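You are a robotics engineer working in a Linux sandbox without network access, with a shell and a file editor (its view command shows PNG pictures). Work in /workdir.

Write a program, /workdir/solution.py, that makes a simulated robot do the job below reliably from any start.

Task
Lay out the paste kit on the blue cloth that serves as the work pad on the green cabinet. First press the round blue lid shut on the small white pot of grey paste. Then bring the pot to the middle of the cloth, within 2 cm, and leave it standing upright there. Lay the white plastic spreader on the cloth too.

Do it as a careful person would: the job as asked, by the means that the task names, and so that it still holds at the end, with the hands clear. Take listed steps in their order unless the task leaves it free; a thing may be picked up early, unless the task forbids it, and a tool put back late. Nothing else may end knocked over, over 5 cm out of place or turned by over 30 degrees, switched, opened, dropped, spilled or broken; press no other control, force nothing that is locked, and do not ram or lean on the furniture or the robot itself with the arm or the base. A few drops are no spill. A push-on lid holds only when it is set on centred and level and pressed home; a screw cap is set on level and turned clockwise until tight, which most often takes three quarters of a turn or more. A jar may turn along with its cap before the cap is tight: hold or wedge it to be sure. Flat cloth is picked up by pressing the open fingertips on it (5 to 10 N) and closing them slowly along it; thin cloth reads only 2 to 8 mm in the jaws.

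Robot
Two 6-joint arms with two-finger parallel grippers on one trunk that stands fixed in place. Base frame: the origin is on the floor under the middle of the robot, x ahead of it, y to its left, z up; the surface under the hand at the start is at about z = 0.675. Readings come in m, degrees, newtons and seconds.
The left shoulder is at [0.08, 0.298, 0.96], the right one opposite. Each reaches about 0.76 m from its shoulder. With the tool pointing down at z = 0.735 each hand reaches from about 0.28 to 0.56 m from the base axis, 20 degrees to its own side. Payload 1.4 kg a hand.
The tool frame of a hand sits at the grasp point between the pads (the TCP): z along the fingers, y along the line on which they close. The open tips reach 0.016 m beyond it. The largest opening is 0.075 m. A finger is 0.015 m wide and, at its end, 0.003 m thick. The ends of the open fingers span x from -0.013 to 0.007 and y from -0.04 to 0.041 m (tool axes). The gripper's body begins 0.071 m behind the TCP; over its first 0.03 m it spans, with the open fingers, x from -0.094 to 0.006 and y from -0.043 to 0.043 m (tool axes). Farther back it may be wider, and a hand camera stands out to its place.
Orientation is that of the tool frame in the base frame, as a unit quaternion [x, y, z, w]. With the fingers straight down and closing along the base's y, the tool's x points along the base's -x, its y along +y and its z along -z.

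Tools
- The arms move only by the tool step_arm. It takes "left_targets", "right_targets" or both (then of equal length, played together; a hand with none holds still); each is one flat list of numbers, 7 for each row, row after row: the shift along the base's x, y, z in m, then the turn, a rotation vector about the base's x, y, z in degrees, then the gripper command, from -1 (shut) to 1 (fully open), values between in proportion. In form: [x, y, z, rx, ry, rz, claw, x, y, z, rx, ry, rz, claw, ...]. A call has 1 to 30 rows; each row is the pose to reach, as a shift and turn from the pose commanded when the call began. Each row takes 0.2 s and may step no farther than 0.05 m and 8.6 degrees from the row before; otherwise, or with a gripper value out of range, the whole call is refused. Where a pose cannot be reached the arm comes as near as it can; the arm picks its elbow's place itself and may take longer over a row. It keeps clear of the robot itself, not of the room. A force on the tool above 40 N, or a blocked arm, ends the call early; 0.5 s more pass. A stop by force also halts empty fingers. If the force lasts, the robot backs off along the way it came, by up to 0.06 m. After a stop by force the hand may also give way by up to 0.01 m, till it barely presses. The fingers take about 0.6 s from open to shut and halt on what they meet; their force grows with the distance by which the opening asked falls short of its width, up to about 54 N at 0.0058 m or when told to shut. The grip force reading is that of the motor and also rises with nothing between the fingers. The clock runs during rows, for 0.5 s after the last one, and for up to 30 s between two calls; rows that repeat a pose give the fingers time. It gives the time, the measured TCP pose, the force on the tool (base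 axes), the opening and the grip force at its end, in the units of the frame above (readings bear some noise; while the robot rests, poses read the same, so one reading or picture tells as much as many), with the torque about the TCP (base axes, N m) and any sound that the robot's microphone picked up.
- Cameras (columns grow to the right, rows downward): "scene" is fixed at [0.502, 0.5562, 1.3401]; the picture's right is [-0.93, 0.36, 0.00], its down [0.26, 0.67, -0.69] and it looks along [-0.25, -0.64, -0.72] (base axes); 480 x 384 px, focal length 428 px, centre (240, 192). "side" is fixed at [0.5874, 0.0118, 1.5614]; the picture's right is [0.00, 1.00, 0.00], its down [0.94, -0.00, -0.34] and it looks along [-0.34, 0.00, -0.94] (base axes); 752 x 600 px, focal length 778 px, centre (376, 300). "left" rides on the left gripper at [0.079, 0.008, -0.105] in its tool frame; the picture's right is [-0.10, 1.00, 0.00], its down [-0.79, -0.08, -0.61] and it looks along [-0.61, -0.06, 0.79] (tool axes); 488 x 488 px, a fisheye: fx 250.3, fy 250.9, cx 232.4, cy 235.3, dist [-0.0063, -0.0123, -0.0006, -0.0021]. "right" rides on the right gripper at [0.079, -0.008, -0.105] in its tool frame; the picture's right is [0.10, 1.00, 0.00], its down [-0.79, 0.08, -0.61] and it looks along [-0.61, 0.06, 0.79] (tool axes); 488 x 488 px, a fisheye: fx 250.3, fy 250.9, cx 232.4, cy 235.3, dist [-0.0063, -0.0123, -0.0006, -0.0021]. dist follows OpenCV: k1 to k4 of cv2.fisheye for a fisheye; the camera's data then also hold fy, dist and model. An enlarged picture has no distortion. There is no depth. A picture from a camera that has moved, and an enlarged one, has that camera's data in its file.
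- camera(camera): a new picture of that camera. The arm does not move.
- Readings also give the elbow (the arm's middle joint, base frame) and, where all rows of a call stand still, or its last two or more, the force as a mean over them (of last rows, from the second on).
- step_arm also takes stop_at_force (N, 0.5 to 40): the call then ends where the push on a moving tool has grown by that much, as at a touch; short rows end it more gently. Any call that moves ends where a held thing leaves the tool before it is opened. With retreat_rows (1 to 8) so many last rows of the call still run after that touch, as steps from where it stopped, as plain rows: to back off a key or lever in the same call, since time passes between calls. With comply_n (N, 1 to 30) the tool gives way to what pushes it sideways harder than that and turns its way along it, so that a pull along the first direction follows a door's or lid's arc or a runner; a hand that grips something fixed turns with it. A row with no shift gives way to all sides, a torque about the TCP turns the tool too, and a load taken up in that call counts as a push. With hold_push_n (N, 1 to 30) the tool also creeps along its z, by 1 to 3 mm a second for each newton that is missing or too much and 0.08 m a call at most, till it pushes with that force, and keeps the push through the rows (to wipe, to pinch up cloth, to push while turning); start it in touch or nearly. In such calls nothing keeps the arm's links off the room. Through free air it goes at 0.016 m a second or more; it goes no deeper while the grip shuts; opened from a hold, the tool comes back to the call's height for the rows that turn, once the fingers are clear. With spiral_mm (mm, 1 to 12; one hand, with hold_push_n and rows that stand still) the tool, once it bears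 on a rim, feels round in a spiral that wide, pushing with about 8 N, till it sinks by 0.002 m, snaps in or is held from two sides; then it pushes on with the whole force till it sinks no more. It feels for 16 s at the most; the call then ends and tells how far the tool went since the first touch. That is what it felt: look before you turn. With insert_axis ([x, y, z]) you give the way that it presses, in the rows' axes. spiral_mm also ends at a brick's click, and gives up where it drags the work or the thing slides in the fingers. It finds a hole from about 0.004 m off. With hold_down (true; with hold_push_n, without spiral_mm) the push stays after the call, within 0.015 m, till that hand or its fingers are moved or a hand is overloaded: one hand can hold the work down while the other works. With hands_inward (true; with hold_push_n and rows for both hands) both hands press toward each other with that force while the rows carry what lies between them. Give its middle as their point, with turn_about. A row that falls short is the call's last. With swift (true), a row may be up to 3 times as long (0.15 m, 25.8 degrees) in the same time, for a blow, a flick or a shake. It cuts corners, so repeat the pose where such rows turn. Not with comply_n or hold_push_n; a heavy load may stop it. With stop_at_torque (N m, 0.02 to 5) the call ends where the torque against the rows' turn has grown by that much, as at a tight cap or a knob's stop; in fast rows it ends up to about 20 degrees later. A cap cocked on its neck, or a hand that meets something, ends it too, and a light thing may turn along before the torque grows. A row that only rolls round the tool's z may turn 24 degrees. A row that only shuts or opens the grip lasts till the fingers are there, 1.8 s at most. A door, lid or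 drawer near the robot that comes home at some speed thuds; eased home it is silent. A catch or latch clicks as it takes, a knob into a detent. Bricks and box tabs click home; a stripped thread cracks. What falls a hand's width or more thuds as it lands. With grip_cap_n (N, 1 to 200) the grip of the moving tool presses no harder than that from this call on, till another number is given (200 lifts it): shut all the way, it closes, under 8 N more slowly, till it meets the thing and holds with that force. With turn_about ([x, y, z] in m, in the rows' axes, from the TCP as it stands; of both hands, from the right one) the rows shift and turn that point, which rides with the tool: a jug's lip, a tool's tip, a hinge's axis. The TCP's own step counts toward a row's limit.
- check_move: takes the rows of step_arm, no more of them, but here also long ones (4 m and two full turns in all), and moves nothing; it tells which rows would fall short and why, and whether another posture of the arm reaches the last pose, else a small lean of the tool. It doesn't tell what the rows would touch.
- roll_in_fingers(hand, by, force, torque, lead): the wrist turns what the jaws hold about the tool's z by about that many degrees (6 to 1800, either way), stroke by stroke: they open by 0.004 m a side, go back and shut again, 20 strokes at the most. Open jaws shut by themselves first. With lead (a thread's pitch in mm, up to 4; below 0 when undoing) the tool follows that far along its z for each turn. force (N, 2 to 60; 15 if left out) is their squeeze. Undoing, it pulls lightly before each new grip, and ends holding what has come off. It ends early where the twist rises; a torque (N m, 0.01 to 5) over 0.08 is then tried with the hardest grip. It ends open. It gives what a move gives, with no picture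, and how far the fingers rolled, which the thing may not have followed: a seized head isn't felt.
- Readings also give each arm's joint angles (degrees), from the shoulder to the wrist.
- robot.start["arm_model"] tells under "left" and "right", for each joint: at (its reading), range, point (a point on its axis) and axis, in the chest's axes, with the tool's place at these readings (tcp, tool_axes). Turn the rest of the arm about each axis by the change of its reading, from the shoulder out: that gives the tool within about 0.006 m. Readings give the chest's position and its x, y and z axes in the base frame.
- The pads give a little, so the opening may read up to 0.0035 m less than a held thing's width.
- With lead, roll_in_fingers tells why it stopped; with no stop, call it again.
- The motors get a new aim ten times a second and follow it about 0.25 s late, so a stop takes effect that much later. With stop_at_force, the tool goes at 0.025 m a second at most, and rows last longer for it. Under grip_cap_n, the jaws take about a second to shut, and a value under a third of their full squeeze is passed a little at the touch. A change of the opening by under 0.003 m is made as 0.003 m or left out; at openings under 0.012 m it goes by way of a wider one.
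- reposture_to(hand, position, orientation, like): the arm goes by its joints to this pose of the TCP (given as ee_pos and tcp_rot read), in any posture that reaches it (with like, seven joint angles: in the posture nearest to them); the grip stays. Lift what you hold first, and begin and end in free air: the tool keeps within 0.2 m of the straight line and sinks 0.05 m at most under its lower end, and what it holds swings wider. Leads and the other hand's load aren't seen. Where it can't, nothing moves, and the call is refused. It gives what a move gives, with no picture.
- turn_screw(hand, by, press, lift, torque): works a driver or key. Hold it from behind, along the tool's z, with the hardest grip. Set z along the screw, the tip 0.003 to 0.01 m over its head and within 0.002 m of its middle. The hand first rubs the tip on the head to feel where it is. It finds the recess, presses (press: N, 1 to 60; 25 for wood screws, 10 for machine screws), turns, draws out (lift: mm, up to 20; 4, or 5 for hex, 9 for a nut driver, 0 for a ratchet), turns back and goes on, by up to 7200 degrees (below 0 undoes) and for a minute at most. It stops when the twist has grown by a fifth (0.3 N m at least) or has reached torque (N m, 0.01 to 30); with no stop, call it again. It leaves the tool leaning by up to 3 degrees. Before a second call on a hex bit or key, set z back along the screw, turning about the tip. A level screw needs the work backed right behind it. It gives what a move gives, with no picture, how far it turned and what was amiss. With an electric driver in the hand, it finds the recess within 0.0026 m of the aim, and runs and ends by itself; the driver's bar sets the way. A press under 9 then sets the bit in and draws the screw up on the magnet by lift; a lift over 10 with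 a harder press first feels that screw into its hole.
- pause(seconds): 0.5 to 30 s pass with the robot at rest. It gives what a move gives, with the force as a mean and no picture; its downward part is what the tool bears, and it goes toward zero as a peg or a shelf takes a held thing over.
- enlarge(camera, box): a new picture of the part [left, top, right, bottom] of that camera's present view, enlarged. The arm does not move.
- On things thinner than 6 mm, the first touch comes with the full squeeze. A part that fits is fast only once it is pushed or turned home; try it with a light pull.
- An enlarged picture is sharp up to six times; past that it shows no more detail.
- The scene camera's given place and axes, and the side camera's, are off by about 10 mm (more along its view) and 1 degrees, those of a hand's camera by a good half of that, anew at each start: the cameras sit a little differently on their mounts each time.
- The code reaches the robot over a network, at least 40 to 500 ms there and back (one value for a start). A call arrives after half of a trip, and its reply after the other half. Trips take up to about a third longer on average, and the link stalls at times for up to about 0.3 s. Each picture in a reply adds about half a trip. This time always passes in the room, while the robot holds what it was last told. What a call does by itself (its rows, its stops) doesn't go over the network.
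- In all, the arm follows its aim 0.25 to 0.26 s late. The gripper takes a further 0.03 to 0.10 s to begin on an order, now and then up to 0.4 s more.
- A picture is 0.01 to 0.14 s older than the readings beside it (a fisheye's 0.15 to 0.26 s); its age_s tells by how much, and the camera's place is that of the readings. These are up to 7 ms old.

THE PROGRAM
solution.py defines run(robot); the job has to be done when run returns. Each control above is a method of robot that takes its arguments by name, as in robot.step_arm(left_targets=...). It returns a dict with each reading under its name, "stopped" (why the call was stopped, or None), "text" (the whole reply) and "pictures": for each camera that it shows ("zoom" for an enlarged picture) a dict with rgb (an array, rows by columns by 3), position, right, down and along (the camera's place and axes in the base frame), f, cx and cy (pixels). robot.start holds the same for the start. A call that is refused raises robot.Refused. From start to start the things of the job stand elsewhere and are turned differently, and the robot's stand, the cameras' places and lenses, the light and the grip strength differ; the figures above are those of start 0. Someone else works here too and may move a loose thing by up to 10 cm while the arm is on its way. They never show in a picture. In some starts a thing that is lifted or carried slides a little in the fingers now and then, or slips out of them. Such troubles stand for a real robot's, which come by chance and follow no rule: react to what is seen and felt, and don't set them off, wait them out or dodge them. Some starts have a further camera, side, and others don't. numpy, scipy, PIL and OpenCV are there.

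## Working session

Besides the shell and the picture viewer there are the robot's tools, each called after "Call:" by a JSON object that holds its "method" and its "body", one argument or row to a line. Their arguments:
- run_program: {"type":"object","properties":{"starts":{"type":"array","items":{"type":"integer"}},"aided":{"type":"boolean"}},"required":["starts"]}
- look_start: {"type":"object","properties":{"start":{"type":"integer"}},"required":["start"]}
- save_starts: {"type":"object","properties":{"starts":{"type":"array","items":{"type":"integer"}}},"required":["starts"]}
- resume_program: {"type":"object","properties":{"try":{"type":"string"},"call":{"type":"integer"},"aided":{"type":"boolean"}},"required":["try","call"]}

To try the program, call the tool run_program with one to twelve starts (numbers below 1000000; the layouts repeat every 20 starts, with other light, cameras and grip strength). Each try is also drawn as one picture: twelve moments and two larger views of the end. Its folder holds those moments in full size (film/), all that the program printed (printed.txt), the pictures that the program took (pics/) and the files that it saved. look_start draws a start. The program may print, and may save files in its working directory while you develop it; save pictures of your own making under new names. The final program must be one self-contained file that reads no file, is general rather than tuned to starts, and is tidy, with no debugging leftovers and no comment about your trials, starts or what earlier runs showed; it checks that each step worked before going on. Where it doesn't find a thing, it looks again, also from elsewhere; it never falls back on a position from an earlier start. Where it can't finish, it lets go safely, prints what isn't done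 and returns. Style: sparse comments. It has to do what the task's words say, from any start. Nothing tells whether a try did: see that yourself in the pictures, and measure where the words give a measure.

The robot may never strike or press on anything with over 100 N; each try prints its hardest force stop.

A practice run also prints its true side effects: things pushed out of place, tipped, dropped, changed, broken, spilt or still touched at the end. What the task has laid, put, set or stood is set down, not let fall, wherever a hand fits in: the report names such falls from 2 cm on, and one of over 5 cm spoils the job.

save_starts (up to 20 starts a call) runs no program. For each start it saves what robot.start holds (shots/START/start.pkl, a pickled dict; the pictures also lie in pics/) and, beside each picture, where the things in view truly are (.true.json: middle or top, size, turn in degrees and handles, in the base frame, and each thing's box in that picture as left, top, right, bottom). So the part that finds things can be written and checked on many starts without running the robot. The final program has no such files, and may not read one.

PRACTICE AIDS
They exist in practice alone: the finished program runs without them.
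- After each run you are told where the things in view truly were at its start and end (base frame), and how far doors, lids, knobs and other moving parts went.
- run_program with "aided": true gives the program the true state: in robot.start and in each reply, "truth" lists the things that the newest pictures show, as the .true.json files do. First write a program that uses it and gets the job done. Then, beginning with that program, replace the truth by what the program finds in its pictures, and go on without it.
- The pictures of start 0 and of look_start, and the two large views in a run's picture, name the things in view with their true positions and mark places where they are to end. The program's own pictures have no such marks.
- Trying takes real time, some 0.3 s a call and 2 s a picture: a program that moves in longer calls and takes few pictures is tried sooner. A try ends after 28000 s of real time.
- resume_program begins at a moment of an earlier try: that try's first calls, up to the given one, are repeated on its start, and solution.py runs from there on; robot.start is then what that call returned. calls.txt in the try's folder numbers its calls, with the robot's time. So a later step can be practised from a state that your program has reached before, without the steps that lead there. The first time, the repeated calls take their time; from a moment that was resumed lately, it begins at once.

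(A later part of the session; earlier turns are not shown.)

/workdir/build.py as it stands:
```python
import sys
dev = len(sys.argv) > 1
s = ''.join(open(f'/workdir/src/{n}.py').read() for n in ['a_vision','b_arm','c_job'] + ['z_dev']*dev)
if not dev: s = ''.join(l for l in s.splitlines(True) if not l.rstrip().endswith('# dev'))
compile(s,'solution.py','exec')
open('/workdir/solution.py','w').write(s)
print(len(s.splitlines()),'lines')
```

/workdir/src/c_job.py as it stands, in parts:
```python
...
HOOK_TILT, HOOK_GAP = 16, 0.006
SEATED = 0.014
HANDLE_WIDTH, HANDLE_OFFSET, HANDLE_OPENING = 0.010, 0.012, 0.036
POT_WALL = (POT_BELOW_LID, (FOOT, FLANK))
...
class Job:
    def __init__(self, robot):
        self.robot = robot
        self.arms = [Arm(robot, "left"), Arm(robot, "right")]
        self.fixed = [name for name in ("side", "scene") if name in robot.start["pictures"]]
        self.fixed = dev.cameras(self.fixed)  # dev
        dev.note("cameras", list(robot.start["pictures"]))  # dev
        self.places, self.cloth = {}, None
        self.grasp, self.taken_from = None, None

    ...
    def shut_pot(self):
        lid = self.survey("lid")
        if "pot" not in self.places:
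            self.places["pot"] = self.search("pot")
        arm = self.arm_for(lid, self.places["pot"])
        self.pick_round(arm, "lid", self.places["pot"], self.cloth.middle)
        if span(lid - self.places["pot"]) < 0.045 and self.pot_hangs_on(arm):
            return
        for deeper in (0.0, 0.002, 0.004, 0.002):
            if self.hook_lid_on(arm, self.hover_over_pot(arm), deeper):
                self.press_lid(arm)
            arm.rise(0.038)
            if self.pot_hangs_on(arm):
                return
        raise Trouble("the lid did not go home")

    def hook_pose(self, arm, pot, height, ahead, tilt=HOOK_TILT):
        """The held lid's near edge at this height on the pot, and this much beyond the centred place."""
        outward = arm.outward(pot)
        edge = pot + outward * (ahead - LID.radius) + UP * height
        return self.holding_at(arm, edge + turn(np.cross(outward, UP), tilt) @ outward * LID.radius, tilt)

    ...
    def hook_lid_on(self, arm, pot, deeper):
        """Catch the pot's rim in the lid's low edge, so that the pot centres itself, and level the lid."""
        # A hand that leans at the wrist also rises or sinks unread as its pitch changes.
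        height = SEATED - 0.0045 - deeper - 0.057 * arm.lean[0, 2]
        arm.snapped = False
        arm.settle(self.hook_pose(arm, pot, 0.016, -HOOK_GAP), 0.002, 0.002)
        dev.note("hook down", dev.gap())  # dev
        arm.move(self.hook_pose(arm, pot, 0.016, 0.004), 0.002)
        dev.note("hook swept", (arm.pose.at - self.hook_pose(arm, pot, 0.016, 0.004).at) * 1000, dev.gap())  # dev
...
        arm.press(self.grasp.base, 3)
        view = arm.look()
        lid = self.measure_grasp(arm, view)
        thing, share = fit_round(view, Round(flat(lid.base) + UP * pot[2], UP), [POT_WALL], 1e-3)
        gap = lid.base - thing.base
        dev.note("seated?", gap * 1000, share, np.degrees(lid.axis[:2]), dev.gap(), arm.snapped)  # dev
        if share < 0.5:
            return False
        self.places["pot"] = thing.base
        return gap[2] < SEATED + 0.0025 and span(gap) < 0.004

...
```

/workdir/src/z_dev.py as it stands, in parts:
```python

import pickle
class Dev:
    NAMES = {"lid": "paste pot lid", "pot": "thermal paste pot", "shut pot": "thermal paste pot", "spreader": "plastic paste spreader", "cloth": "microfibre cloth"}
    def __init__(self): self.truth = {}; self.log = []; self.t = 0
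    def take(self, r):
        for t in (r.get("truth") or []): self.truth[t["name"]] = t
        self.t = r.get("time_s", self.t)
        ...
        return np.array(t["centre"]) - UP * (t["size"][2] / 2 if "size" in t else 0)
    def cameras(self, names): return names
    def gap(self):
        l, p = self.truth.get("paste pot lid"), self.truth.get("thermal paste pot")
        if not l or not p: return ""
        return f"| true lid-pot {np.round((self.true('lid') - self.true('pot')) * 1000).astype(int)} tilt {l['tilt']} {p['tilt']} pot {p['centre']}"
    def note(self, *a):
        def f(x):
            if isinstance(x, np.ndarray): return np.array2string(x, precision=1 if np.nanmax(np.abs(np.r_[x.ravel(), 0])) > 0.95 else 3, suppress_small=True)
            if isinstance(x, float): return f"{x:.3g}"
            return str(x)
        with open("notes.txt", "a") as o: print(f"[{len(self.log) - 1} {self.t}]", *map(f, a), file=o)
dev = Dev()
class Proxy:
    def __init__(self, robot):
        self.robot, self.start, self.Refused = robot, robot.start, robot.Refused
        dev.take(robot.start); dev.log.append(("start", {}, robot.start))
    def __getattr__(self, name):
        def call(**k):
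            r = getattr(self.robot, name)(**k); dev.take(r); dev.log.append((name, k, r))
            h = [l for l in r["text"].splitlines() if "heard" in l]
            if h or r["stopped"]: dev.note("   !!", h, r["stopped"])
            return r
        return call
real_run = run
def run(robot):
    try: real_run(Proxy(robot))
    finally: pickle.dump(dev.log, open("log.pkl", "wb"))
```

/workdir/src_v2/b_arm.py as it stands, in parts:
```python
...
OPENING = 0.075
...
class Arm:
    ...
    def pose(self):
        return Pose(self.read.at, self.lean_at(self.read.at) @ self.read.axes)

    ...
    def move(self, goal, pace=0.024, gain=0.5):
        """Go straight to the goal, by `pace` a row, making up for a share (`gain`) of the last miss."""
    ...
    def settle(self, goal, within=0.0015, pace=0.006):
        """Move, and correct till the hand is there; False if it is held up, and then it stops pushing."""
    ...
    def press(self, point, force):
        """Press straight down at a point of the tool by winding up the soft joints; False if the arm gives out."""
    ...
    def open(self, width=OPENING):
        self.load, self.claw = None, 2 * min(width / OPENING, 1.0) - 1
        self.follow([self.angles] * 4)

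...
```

```bash
cd /workdir && for s in 46 51 41; do grep -n "measure lid\|hover\|hook\|seated\|settle" runs/013_start$s/notes.txt | cut -c1-200 | head -34; echo; done
```

```text
6:[7 11.2]   measure lid [  5.  -11.4  12. ] [-4.4  1.5] [1.  0.4] from near [ -9.7   8.7 -12. ]
8:[8 14.2]   settle 1 [0.099 0.533 0.585] [ 0.18   0.087 -0.147] lead [ 0.034  0.044 -0.47   0.193  0.141 -0.105]
9:[9 14.2]   measure lid [ -0.  -10.1  11.9] [-0.305  0.096] [1. 1.] from near [ 0.6  0.2 -1.4]
15:[14 22.3] hover [-6.4  1.7 -1.4] | true lid-pot [-3  1 34] tilt 16 0 pot [0.62, 0.179, 0.685]
16:[15 24.2]   settle 1 [-1.9 -0.5 -3.9] [-0.008  0.668 -0.154] lead [ 0.06  -0.129 -0.433  0.121  0.087  0.062]
17:[16 25.3]   settle 2 [-0.115  0.444  0.475] [ 0.011 -0.212  0.144] lead [ 0.047 -0.322 -0.353 -0.092  0.186  0.044]
20:[17 25.3] hover [-0.631 -0.671  0.459] | true lid-pot [-9  3 33] tilt 16 0 pot [0.62, 0.179, 0.685]
21:[18 27.8]   settle 1 [-0.6 -0.5  2.6] [ 0.058 -0.304  0.043] lead [ 0.066 -0.312 -0.379  0.038  0.096 -0.017]
22:[19 29.0]   settle 2 [ 0.  -0.4  1. ] [-0.017 -0.19  -0.363] lead [ 0.    -0.076 -0.627  0.191 -0.011 -0.026]
23:[19 29.0] hook down | true lid-pot [-8  2 25] tilt 16 0 pot [0.62, 0.179, 0.685]
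24:[20 30.9] hook swept [ 2.  -0.1  2.5] | true lid-pot [ 0  1 27] tilt 17 0 pot [0.623, 0.178, 0.685]
25:[21 36.3] hook level 4.59 [ 6.3 -1.4  0.4] | true lid-pot [ 3  1 21] tilt 2 0 pot [0.63, 0.177, 0.685]
27:[23 37.7] seated? [ 3.9  0.4 19.6] 1 [-1.1  0.4] | true lid-pot [ 3  1 20] tilt 2 0 pot [0.63, 0.177, 0.685] False
32:[28 43.7] hover [-9.7  1.4  5.8] | true lid-pot [ 0  1 27] tilt 15 0 pot [0.63, 0.177, 0.685]
33:[29 45.9]   settle 1 [-1.3  0.8 -1.9] [ 0.174  0.252 -0.123] lead [-0.006 -0.083 -0.407  0.362  0.015  0.036]
34:[30 47.1]   settle 2 [-0.325 -0.109 -0.482] [ 0.063  0.161 -0.16 ] lead [ 0.018 -0.131 -0.482  0.342  0.041  0.136]
37:[31 47.1] hover [-0.118  0.257  0.17 ] | true lid-pot [-9  2 33] tilt 15 0 pot [0.63, 0.177, 0.685]
38:[32 49.6]   settle 1 [-0.4  0.5  1.6] [0.122 0.084 0.175] lead [ 0.05  -0.142 -0.474  0.321  0.115  0.126]
39:[32 49.6] hook down | true lid-pot [-9  2 26] tilt 16 0 pot [0.63, 0.177, 0.685]
40:[33 51.7] hook swept [-1.3  0.7  1.1] | true lid-pot [-2  1 25] tilt 16 0 pot [0.632, 0.176, 0.685]
41:[34 56.9] hook level 2.59 [ 2.5 -1.  -5.6] | true lid-pot [ 0  0 15] tilt 1 0 pot [0.639, 0.175, 0.685]
43:[36 58.3] seated? [ 1.7 -0.4 13.4] 1 [-0.422  0.016] | true lid-pot [ 0  0 14] tilt 1 0 pot [0.639, 0.175, 0.685] False
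50:[44 73.2]   settle 1 [ 0.1  0.6 -3. ] [ 0.306  0.379 -0.014] lead [ 0.   0.1 -1.   0.3  0.1 -0. ]
51:[45 74.4]   settle 2 [-1.7  1.8 -4.3] [0.278 0.386 0.09 ] lead [ 0.051 -0.272 -0.434 -0.089  0.081  0.005]
52:[46 75.5]   settle 3 [-1.4  1.5 -2. ] [ 0.301  0.268 -0.107] lead [ 0.066 -0.374 -0.629 -0.029  0.08  -0.032]
53:[47 76.7]   settle 4 [-0.3  0.9 -1.4] [ 0.18   0.039 -0.021] lead [ 0.075 -0.362 -0.801 -0.069  0.094  0.035]
65:[59 99.4]   settle 1 [-0.6 -1.8  0.1] [0.013 0.22  0.011] lead [-0.031  0.097 -0.086 -0.141 -0.13  -0.14 ]
66:[60 100.6]   settle 2 [ 1.2 -0.5 -0.3] [-0.053 -0.025 -0.01 ] lead [ 0.064  0.182 -0.24  -0.173 -0.058 -0.054]
72:[66 108.3]   settle 1 [1.2 0.5 0.8] [-0.057 -0.035  0.059] lead [-0.014 -0.896  0.777 -0.602 -0.148 -0.075]
88:[85 140.4]   settle 1 [0.4 0.1 1.5] [-0.199 -0.146  0.25 ] lead [-0.154  0.262 -0.18  -0.669  0.308 -0.224]
97:[96 162.2]   settle 1 [ 1.7 -0.5  2. ] [ 0.028 -0.21   0.162] lead [-0.   0.1  0.3 -1.4  0.4  0. ]
98:[97 163.3]   settle 2 [-0.1  0.9 -2.6] [ 0.2   -0.027  0.167] lead [-0.   0.   0.7 -1.6  0.3 -0. ]
99:[98 164.5]   settle 3 [-1.3  1.  -1.3] [ 0.155  0.464 -0.199] lead [-0.  -0.1  0.6 -1.5  0.2 -0.1]
100:[99 165.6]   settle 4 [ 0.171 -0.522 -0.879] [ 0.098 -0.13  -0.202] lead [-0.  -0.2  0.8 -1.7  0.3  0. ]

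6:[7 9.7]   measure lid [  4.  -14.9  10.4] [-3.4  2.1] [1.  0.3] from near [ -5.8  14.7 -10.4]
8:[8 12.3]   settle 1 [-1.1 -0.8  0.2] [-0.005  0.354  0.12 ] lead [-0.076 -0.164  0.163  0.217 -0.067  0.105]
9:[9 12.3]   measure lid [ -0.1 -12.9   9.1] [-0.196  0.088] [1. 1.] from near [0.884 0.046 0.031]
15:[13 18.4] hover [ -0.1 -14.2   0.6] | true lid-pot [-10  17  33] tilt 15 0 pot [0.568, 0.16, 0.685]
16:[14 20.2]   settle 1 [-0.1  1.  -1.3] [-0.097 -0.111  0.395] lead [-0.102 -0.087  0.127 -0.028  0.095  0.144]
17:[15 21.2]   settle 2 [-1.3  0.3 -1.3] [-0.146  0.264  0.001] lead [-0.065 -0.164  0.012  0.231  0.013  0.003]
18:[16 22.1]   settle 3 [-1.2 -0.  -1.1] [0.142 0.22  0.217] lead [-0.031 -0.189 -0.071  0.231  0.117 -0.042]
19:[17 23.1]   settle 4 [0.288 0.794 0.141] [-0.031  0.1   -0.081] lead [-0.086 -0.208 -0.11   0.164 -0.019 -0.138]
22:[18 23.1] hover [-0.3 -1.8  0.8] | true lid-pot [-9  4 33] tilt 16 0 pot [0.568, 0.16, 0.685]
23:[19 25.1]   settle 1 [ 0.083 -0.221  0.737] [ 0.175  0.33  -0.007] lead [-0.046 -0.221  0.061 -0.027  0.021 -0.059]
24:[19 25.1] hook down | true lid-pot [-8  4 25] tilt 16 0 pot [0.568, 0.16, 0.685]
25:[20 26.9] hook swept [-0.324 -0.144  0.337] | true lid-pot [-2  2 25] tilt 16 0 pot [0.571, 0.159, 0.685]
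26:[21 32.1] hook level 5.4 [ 3.3 -1.8 -1.1] | true lid-pot [ 0  1 20] tilt 1 0 pot [0.579, 0.157, 0.685]
28:[23 33.2] seated? [ 1.6  0.5 19. ] 1 [-0.323  0.036] | true lid-pot [ 0  1 20] tilt 1 0 pot [0.579, 0.157, 0.685] False
33:[28 37.9] hover [-11.1   2.8   3.8] | true lid-pot [ 2  0 29] tilt 16 0 pot [0.579, 0.157, 0.685]
34:[29 39.6]   settle 1 [ 0.4  1.4 -1.2] [0.192 0.096 0.085] lead [-0.1   -0.143  0.02  -0.134 -0.022  0.09 ]
35:[30 40.6]   settle 2 [-0.2 -1.7 -0.6] [-0.365  0.131 -0.363] lead [-0.043 -0.25   0.105 -0.186 -0.072  0.155]
36:[31 41.5]   settle 3 [-0.61   0.491 -0.725] [0.093 0.108 0.048] lead [-0.052 -0.325  0.169 -0.186  0.191  0.154]
39:[32 41.5] hover [0.897 0.321 0.11 ] | true lid-pot [-10   2  33] tilt 16 0 pot [0.579, 0.157, 0.685]
40:[33 43.8]   settle 1 [1.4 1.  3.8] [-0.231 -0.469  0.484] lead [-0.064 -0.301  0.094 -0.174  0.122  0.162]
41:[34 44.9]   settle 2 [-0.9 -1.2  0.8] [-0.201  0.106 -0.027] lead [-0.006 -0.037 -0.055 -0.032  0.033 -0.009]
42:[34 44.9] hook down | true lid-pot [-9  2 26] tilt 16 0 pot [0.579, 0.157, 0.685]
43:[35 46.9] hook swept [-0.63   0.772 -0.808] | true lid-pot [-2  1 24] tilt 16 0 pot [0.581, 0.156, 0.685]
44:[36 51.9] hook level 3.4 [ 2.1 -0.6 -6.3] | true lid-pot [ 1  0 15] tilt 1 0 pot [0.587, 0.154, 0.685]
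46:[38 53.0] seated? [ 1.5 -0.4 13.3] 0.917 [0.111 0.051] | true lid-pot [ 1  0 14] tilt 1 0 pot [0.587, 0.154, 0.685] False
52:[45 64.4]   settle 1 [-0.8  0.1 -4.9] [0.286 0.118 0.032] lead [ 0.018 -0.15   0.115 -0.438  0.109  0.02 ]
53:[46 65.4]   settle 2 [ 0.3  1.7 -2.6] [0.127 0.184 0.219] lead [-0.025 -0.502  0.303 -0.416  0.026 -0.002]
54:[47 66.3]   settle 3 [-1.5  0.1 -1.1] [ 0.259  0.222 -0.248] lead [ 0.047 -0.611  0.253 -0.367  0.026 -0.043]
67:[63 92.0]   settle 1 [ 3.3 -0.8  1.6] [-0.405 -0.59   0.215] lead [-0.3 -0.5  1.3 -1.4  0.1 -0.1]
68:[64 92.9]   settle 2 [-0.744  0.124  0.196] [ 0.043  0.096 -0.227] lead [-0.2 -0.4  1.3 -1.2  0.1 -0.2]
76:[74 111.4]   settle 1 [ 2.1 -1.2 -0. ] [-0.363 -0.508  0.005] lead [-0.1 -0.1  0.8 -1.3  0.2 -0. ]
77:[75 112.3]   settle 2 [-2.1  1.6 -3.6] [ 0.33   0.374 -0.132] lead [-0.13  -0.034  0.707 -0.949  0.222  0.001]
78:[76 113.3]   settle 3 [0.2 0.4 1.4] [0.173 0.08  0.346] lead [-0.134 -0.114  0.488 -0.9    0.224  0.069]

6:[7 10.1]   measure lid [ 0.1 -6.2  2.4] [0.3 1.2] [1. 1.] from near [ 0.9 13.9 -2.4]
8:[8 13.0]   settle 1 [1. 1. 1.] [ 0.27  -0.226  0.091] lead [ 0.052  0.13  -0.583  0.29   0.112 -0.087]
9:[9 14.1]   settle 2 [0.897 0.716 0.248] [ 0.27  -0.227  0.091] lead [ 0.071  0.202 -0.581  0.268 -0.051 -0.035]
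10:[10 14.1]   measure lid [-0.2 -6.   2.2] [-0.23   0.312] [1. 1.] from near [ 0.6  1.2 -0.1]
16:[14 20.1] hover [-11.3  -7.9  -4.9] | true lid-pot [ 2 10 38] tilt 16 0 pot [0.553, 0.172, 0.685]
17:[15 21.8]   settle 1 [-0.192  0.187 -0.794] [-0.03   0.024  0.021] lead [ 0.02   0.177 -0.446  0.13   0.023 -0.18 ]
20:[16 21.8] hover [-0.4 -2.3  1.8] | true lid-pot [-9  5 31] tilt 16 0 pot [0.553, 0.172, 0.685]
21:[17 23.9]   settle 1 [ 0.   1.3 -0.1] [0.14  0.098 0.123] lead [ 0.013  0.083 -0.384  0.117  0.01  -0.258]
22:[17 23.9] hook down | true lid-pot [-9  4 24] tilt 16 0 pot [0.553, 0.172, 0.685]
23:[18 25.8] hook swept [-0.7 -0.3 -1.4] | true lid-pot [-2  0 22] tilt 16 0 pot [0.555, 0.172, 0.685]
24:[19 30.8] hook level 9.03 [ 1.3  0.6 -0.6] | true lid-pot [ 1  0 15] tilt 1 0 pot [0.562, 0.169, 0.685]
26:[21 32.0] seated? [ 1.5 -0.5 13.3] 0.958 [0.191 0.045] | true lid-pot [ 1  0 14] tilt 1 0 pot [0.562, 0.169, 0.685] False
33:[29 45.2]   settle 1 [-1.8  2.7 -5.5] [0.42  0.584 0.169] lead [ 0.1  0.4 -1.4  0.6  0.1 -0. ]
34:[30 46.2]   settle 2 [-0.3  0.8 -2. ] [ 0.186  0.141 -0.11 ] lead [ 0.2  0.1 -1.4  0.5  0.1 -0.1]
35:[31 47.2]   settle 3 [-0.3  0.9 -1.8] [0.22  0.006 0.029] lead [ 0.2 -0.  -1.3  0.5  0.1  0. ]
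36:[32 48.2]   settle 4 [ 0.5 -0.5  1.2] [-0.013  0.098  0.079] lead [ 0.2 -0.1 -1.4  0.5  0.   0. ]
48:[47 69.6]   settle 1 [-0.157  0.638 -0.084] [ 0.079 -0.026 -0.02 ] lead [-0.253  0.368 -0.237 -0.227  0.046 -0.554]
55:[56 86.2]   settle 1 [0.491 0.177 0.316] [-0.251 -0.05  -0.038] lead [-0.246  0.295  0.156 -0.469  0.06  -0.476]
```

```bash
cd /workdir && python3 - <<'EOF'
def sub(f,a,b):
    s=open(f).read(); assert s.count(a)==1,(a,s.count(a)); open(f,'w').write(s.replace(a,b))
C='src/c_job.py'
sub(C,"for deeper in (0.0, 0.002, 0.004, 0.002):","for deeper in (0.0, 0.0015, -0.0015, 0.003):")
s=open(C).read()
a=s.index("        # A hand that leans at the wrist"); b=s.index("        arm.press(self.grasp.base, 3)")
s=s[:a]+'''        arm.snapped = False
        arm.settle(self.hook_pose(arm, pot, HOOKED - deeper, -HOOK_GAP), 0.002, 0.002)
        dev.note("hook down", dev.gap())  # dev
        arm.move(self.hook_pose(arm, pot, HOOKED - deeper, 0.004), 0.002)
        dev.note("hook swept", (arm.pose.at - self.hook_pose(arm, pot, HOOKED, 0.004).at) * 1000, dev.gap())  # dev
        # A hand that leans at the wrist rises or sinks, unread, as its pitch changes.
        height = SEATED - 0.0045 - deeper - 0.057 * arm.lean[0, 2]
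        arm.move(self.hook_pose(arm, pot, height, 0.010, 0), 0.004)
        dev.note("hook level", height * 1000, (arm.pose.at - self.hook_pose(arm, pot, SEATED, 0.01, 0).at) * 1000, dev.gap())  # dev
'''+s[b:]
s=s.replace("SEATED = 0.014\n","HOOKED, SEATED = 0.0145, 0.014\n")
open(C,'w').write(s)
EOF
python3 build.py dev
```

```text
1116 lines
```

View /workdir/runs/013_start45/film.png

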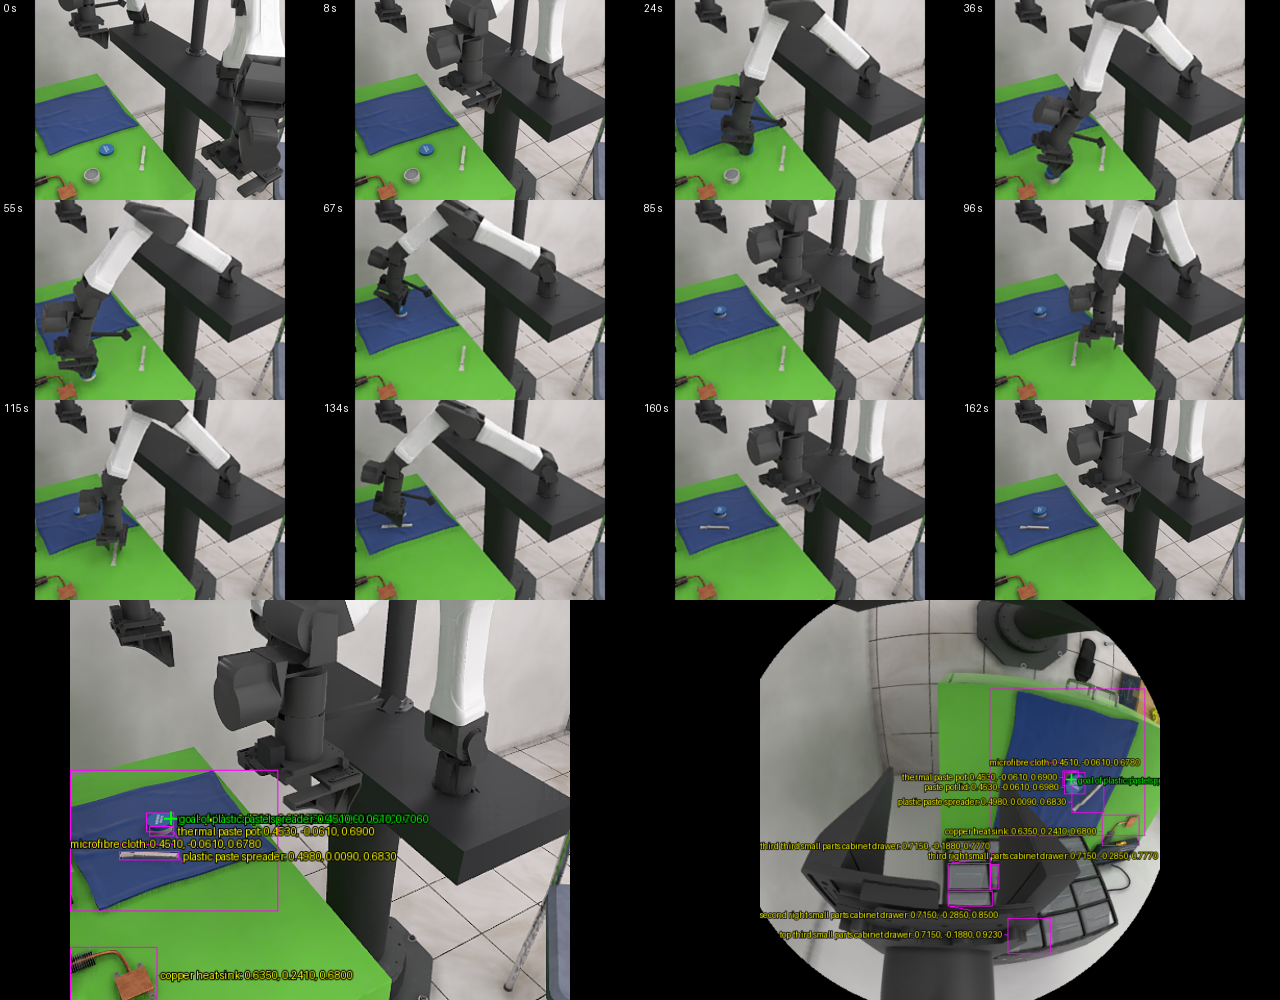

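```bash
cd /workdir && python3 - <<'EOF'
def sub(f,a,b):
    s=open(f).read(); assert s.count(a)==1,(a,s.count(a)); open(f,'w').write(s.replace(a,b))
Z='src/z_dev.py'
sub(Z,"            r = getattr(self.robot, name)(**k); dev.take(r)","            if name == 'step_arm': k = dev.inject(k)\n            r = getattr(self.robot, name)(**k); dev.take(r)")
sub(Z,"    def cameras(self, names): return names\n","""    def cameras(self, names): return names
    plan = None
    def choose(self, job):
        import os
        self.job = job
        self.note("cwd", os.getcwd())
        if PLANS:
            self.plan = list(PLANS[int(round(abs(job.robot.start['right_wrist_force'][0]) * 10 + abs(job.robot.start['left_wrist_force'][1]) * 10)) % len(PLANS)])
            self.note("PLAN", self.plan)
    def inject(self, k):
        import inspect
        if not self.plan: return k
        what, where, nth, share = self.plan
        callers = [f.function for f in inspect.stack()]
        key = [x for x in k if x.endswith('_targets')][0]
        arm = self.job.arms[key.startswith('right')]
        if arm.load != what or where not in callers: return k
        self.plan[2] -= 1
        if nth > 0: return k
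        self.plan = None
        rows = np.array(k[key]).reshape(-1, 7)
        i = min(int(len(rows) * share), len(rows) - 1)
        rows = np.vstack([rows, np.tile(rows[-1], (8, 1))])[:30]
        rows[i:i + 3, 6] = min(1, 2 * (arm.width + 0.012) / OPENING - 1)
        self.note("INJECT", what, where, i, len(rows))
        return {**k, key: [float(v) for v in rows.ravel()]}
""")
sub(Z,"import pickle\n","""import pickle
PLANS = [("lid", "hover_over_pot", 0, 0.4), ("lid", "hover_over_pot", 1, 0.9), ("shut pot", "stand_pot", 0, 0.2), ("shut pot", "stand_pot", 0, 0.6),
         ("spreader", "lay_spreader", 2, 0.45), ("lid", "hook_lid_on", 0, 0.0)]
""")
sub('src/c_job.py',"        self.places, self.cloth = {}, None\n","        dev.choose(self)  # dev\n        self.places, self.cloth = {}, None\n")
EOF
python3 build.py dev; grep -n "step_arm" runs/013_start41/calls.txt | sed -n 35,60p | cut -c1-120; sed -n '/spreader/,$p' runs/013_start41/notes.txt | cut -c1-150
```

```text
1145 lines
51:51 74.6 s step_arm
52:52 76.0 s step_arm
53:53 79.0 s step_arm
54:54 80.4 s step_arm
55:55 85.0 s step_arm
56:56 86.2 s step_arm
57:57 87.6 s step_arm
58:58 88.8 s step_arm
59:59 90.0 s step_arm
60:60 91.8 s step_arm
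61:61 94.0 s step_arm
62:62 95.6 s step_arm
64:64 97.0 s step_arm
65:65 102.0 s step_arm
[41 59.8] search spreader [0.357 0.16  0.675] [0.362 0.146 0.675]
[43 63.8] spreader [ 1.4 -2.7  2.1] 144 -38 [ 14.2 -20.6 -72.7] [ -2.6  -5.  -11.1]
[45 65.5]   tips not seen
[45 65.5] spreader [-2.3 -4.   2.1] 144 -38 [ -4.5  -2.1 -36. ] [-0.146  0.152 -0.182]
[47 69.6]   settle 1 [-0.157  0.638 -0.084] [ 0.079 -0.026 -0.02 ] lead [-0.253  0.368 -0.237 -0.227  0.046 -0.554]
[48 71.0]   lower 3.92 [-1.2  0.9  4.8]
[49 72.2]   lower -0.0838 [-0.8  1.   1.1]
[50 73.4]   lower -4.08 [-0.457  0.638  0.316]
[51 74.6]   lower -8.08 [-0.557  0.538 -0.084]
[52 76.0]   eased [-0.357  0.438  0.816]
[53 79.0]   grip 0.0089
[56 86.2]   settle 1 [0.491 0.177 0.316] [-0.251 -0.05  -0.038] lead [-0.246  0.295  0.156 -0.469  0.06  -0.476]
[57 87.6]   lower 4.32 [ 1.3 -1.   7. ]
[58 88.8]   lower 0.316 [ 2.2 -1.7  6.5]
[59 90.0]   eased [ 1.6 -0.8  7.4]
[63 95.6] search spreader [ 0.422 -0.139  0.677] [ 0.419 -0.124  0.68 ]
[66 102.0] survey 1 shut pot [ 4.5 -7.8  0. ] 1 true [ 4. -8. -2.]
[67 102.0] survey 2 shut pot [  4.7 -12.9   0. ] 0.119 true [ 4. -8. -2.]
[67 102.0] anchor shut pot [ -2.1 -17.4   0. ] cloth off [-2.1 -8.9  1. ]
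```

```bash
cd /workdir && sed -i 's/("spreader", "lay_spreader", 2, 0.45)/("spreader", "lay_spreader", 1, 0.45)/' src/z_dev.py && python3 build.py dev
```

```text
1145 lines
```

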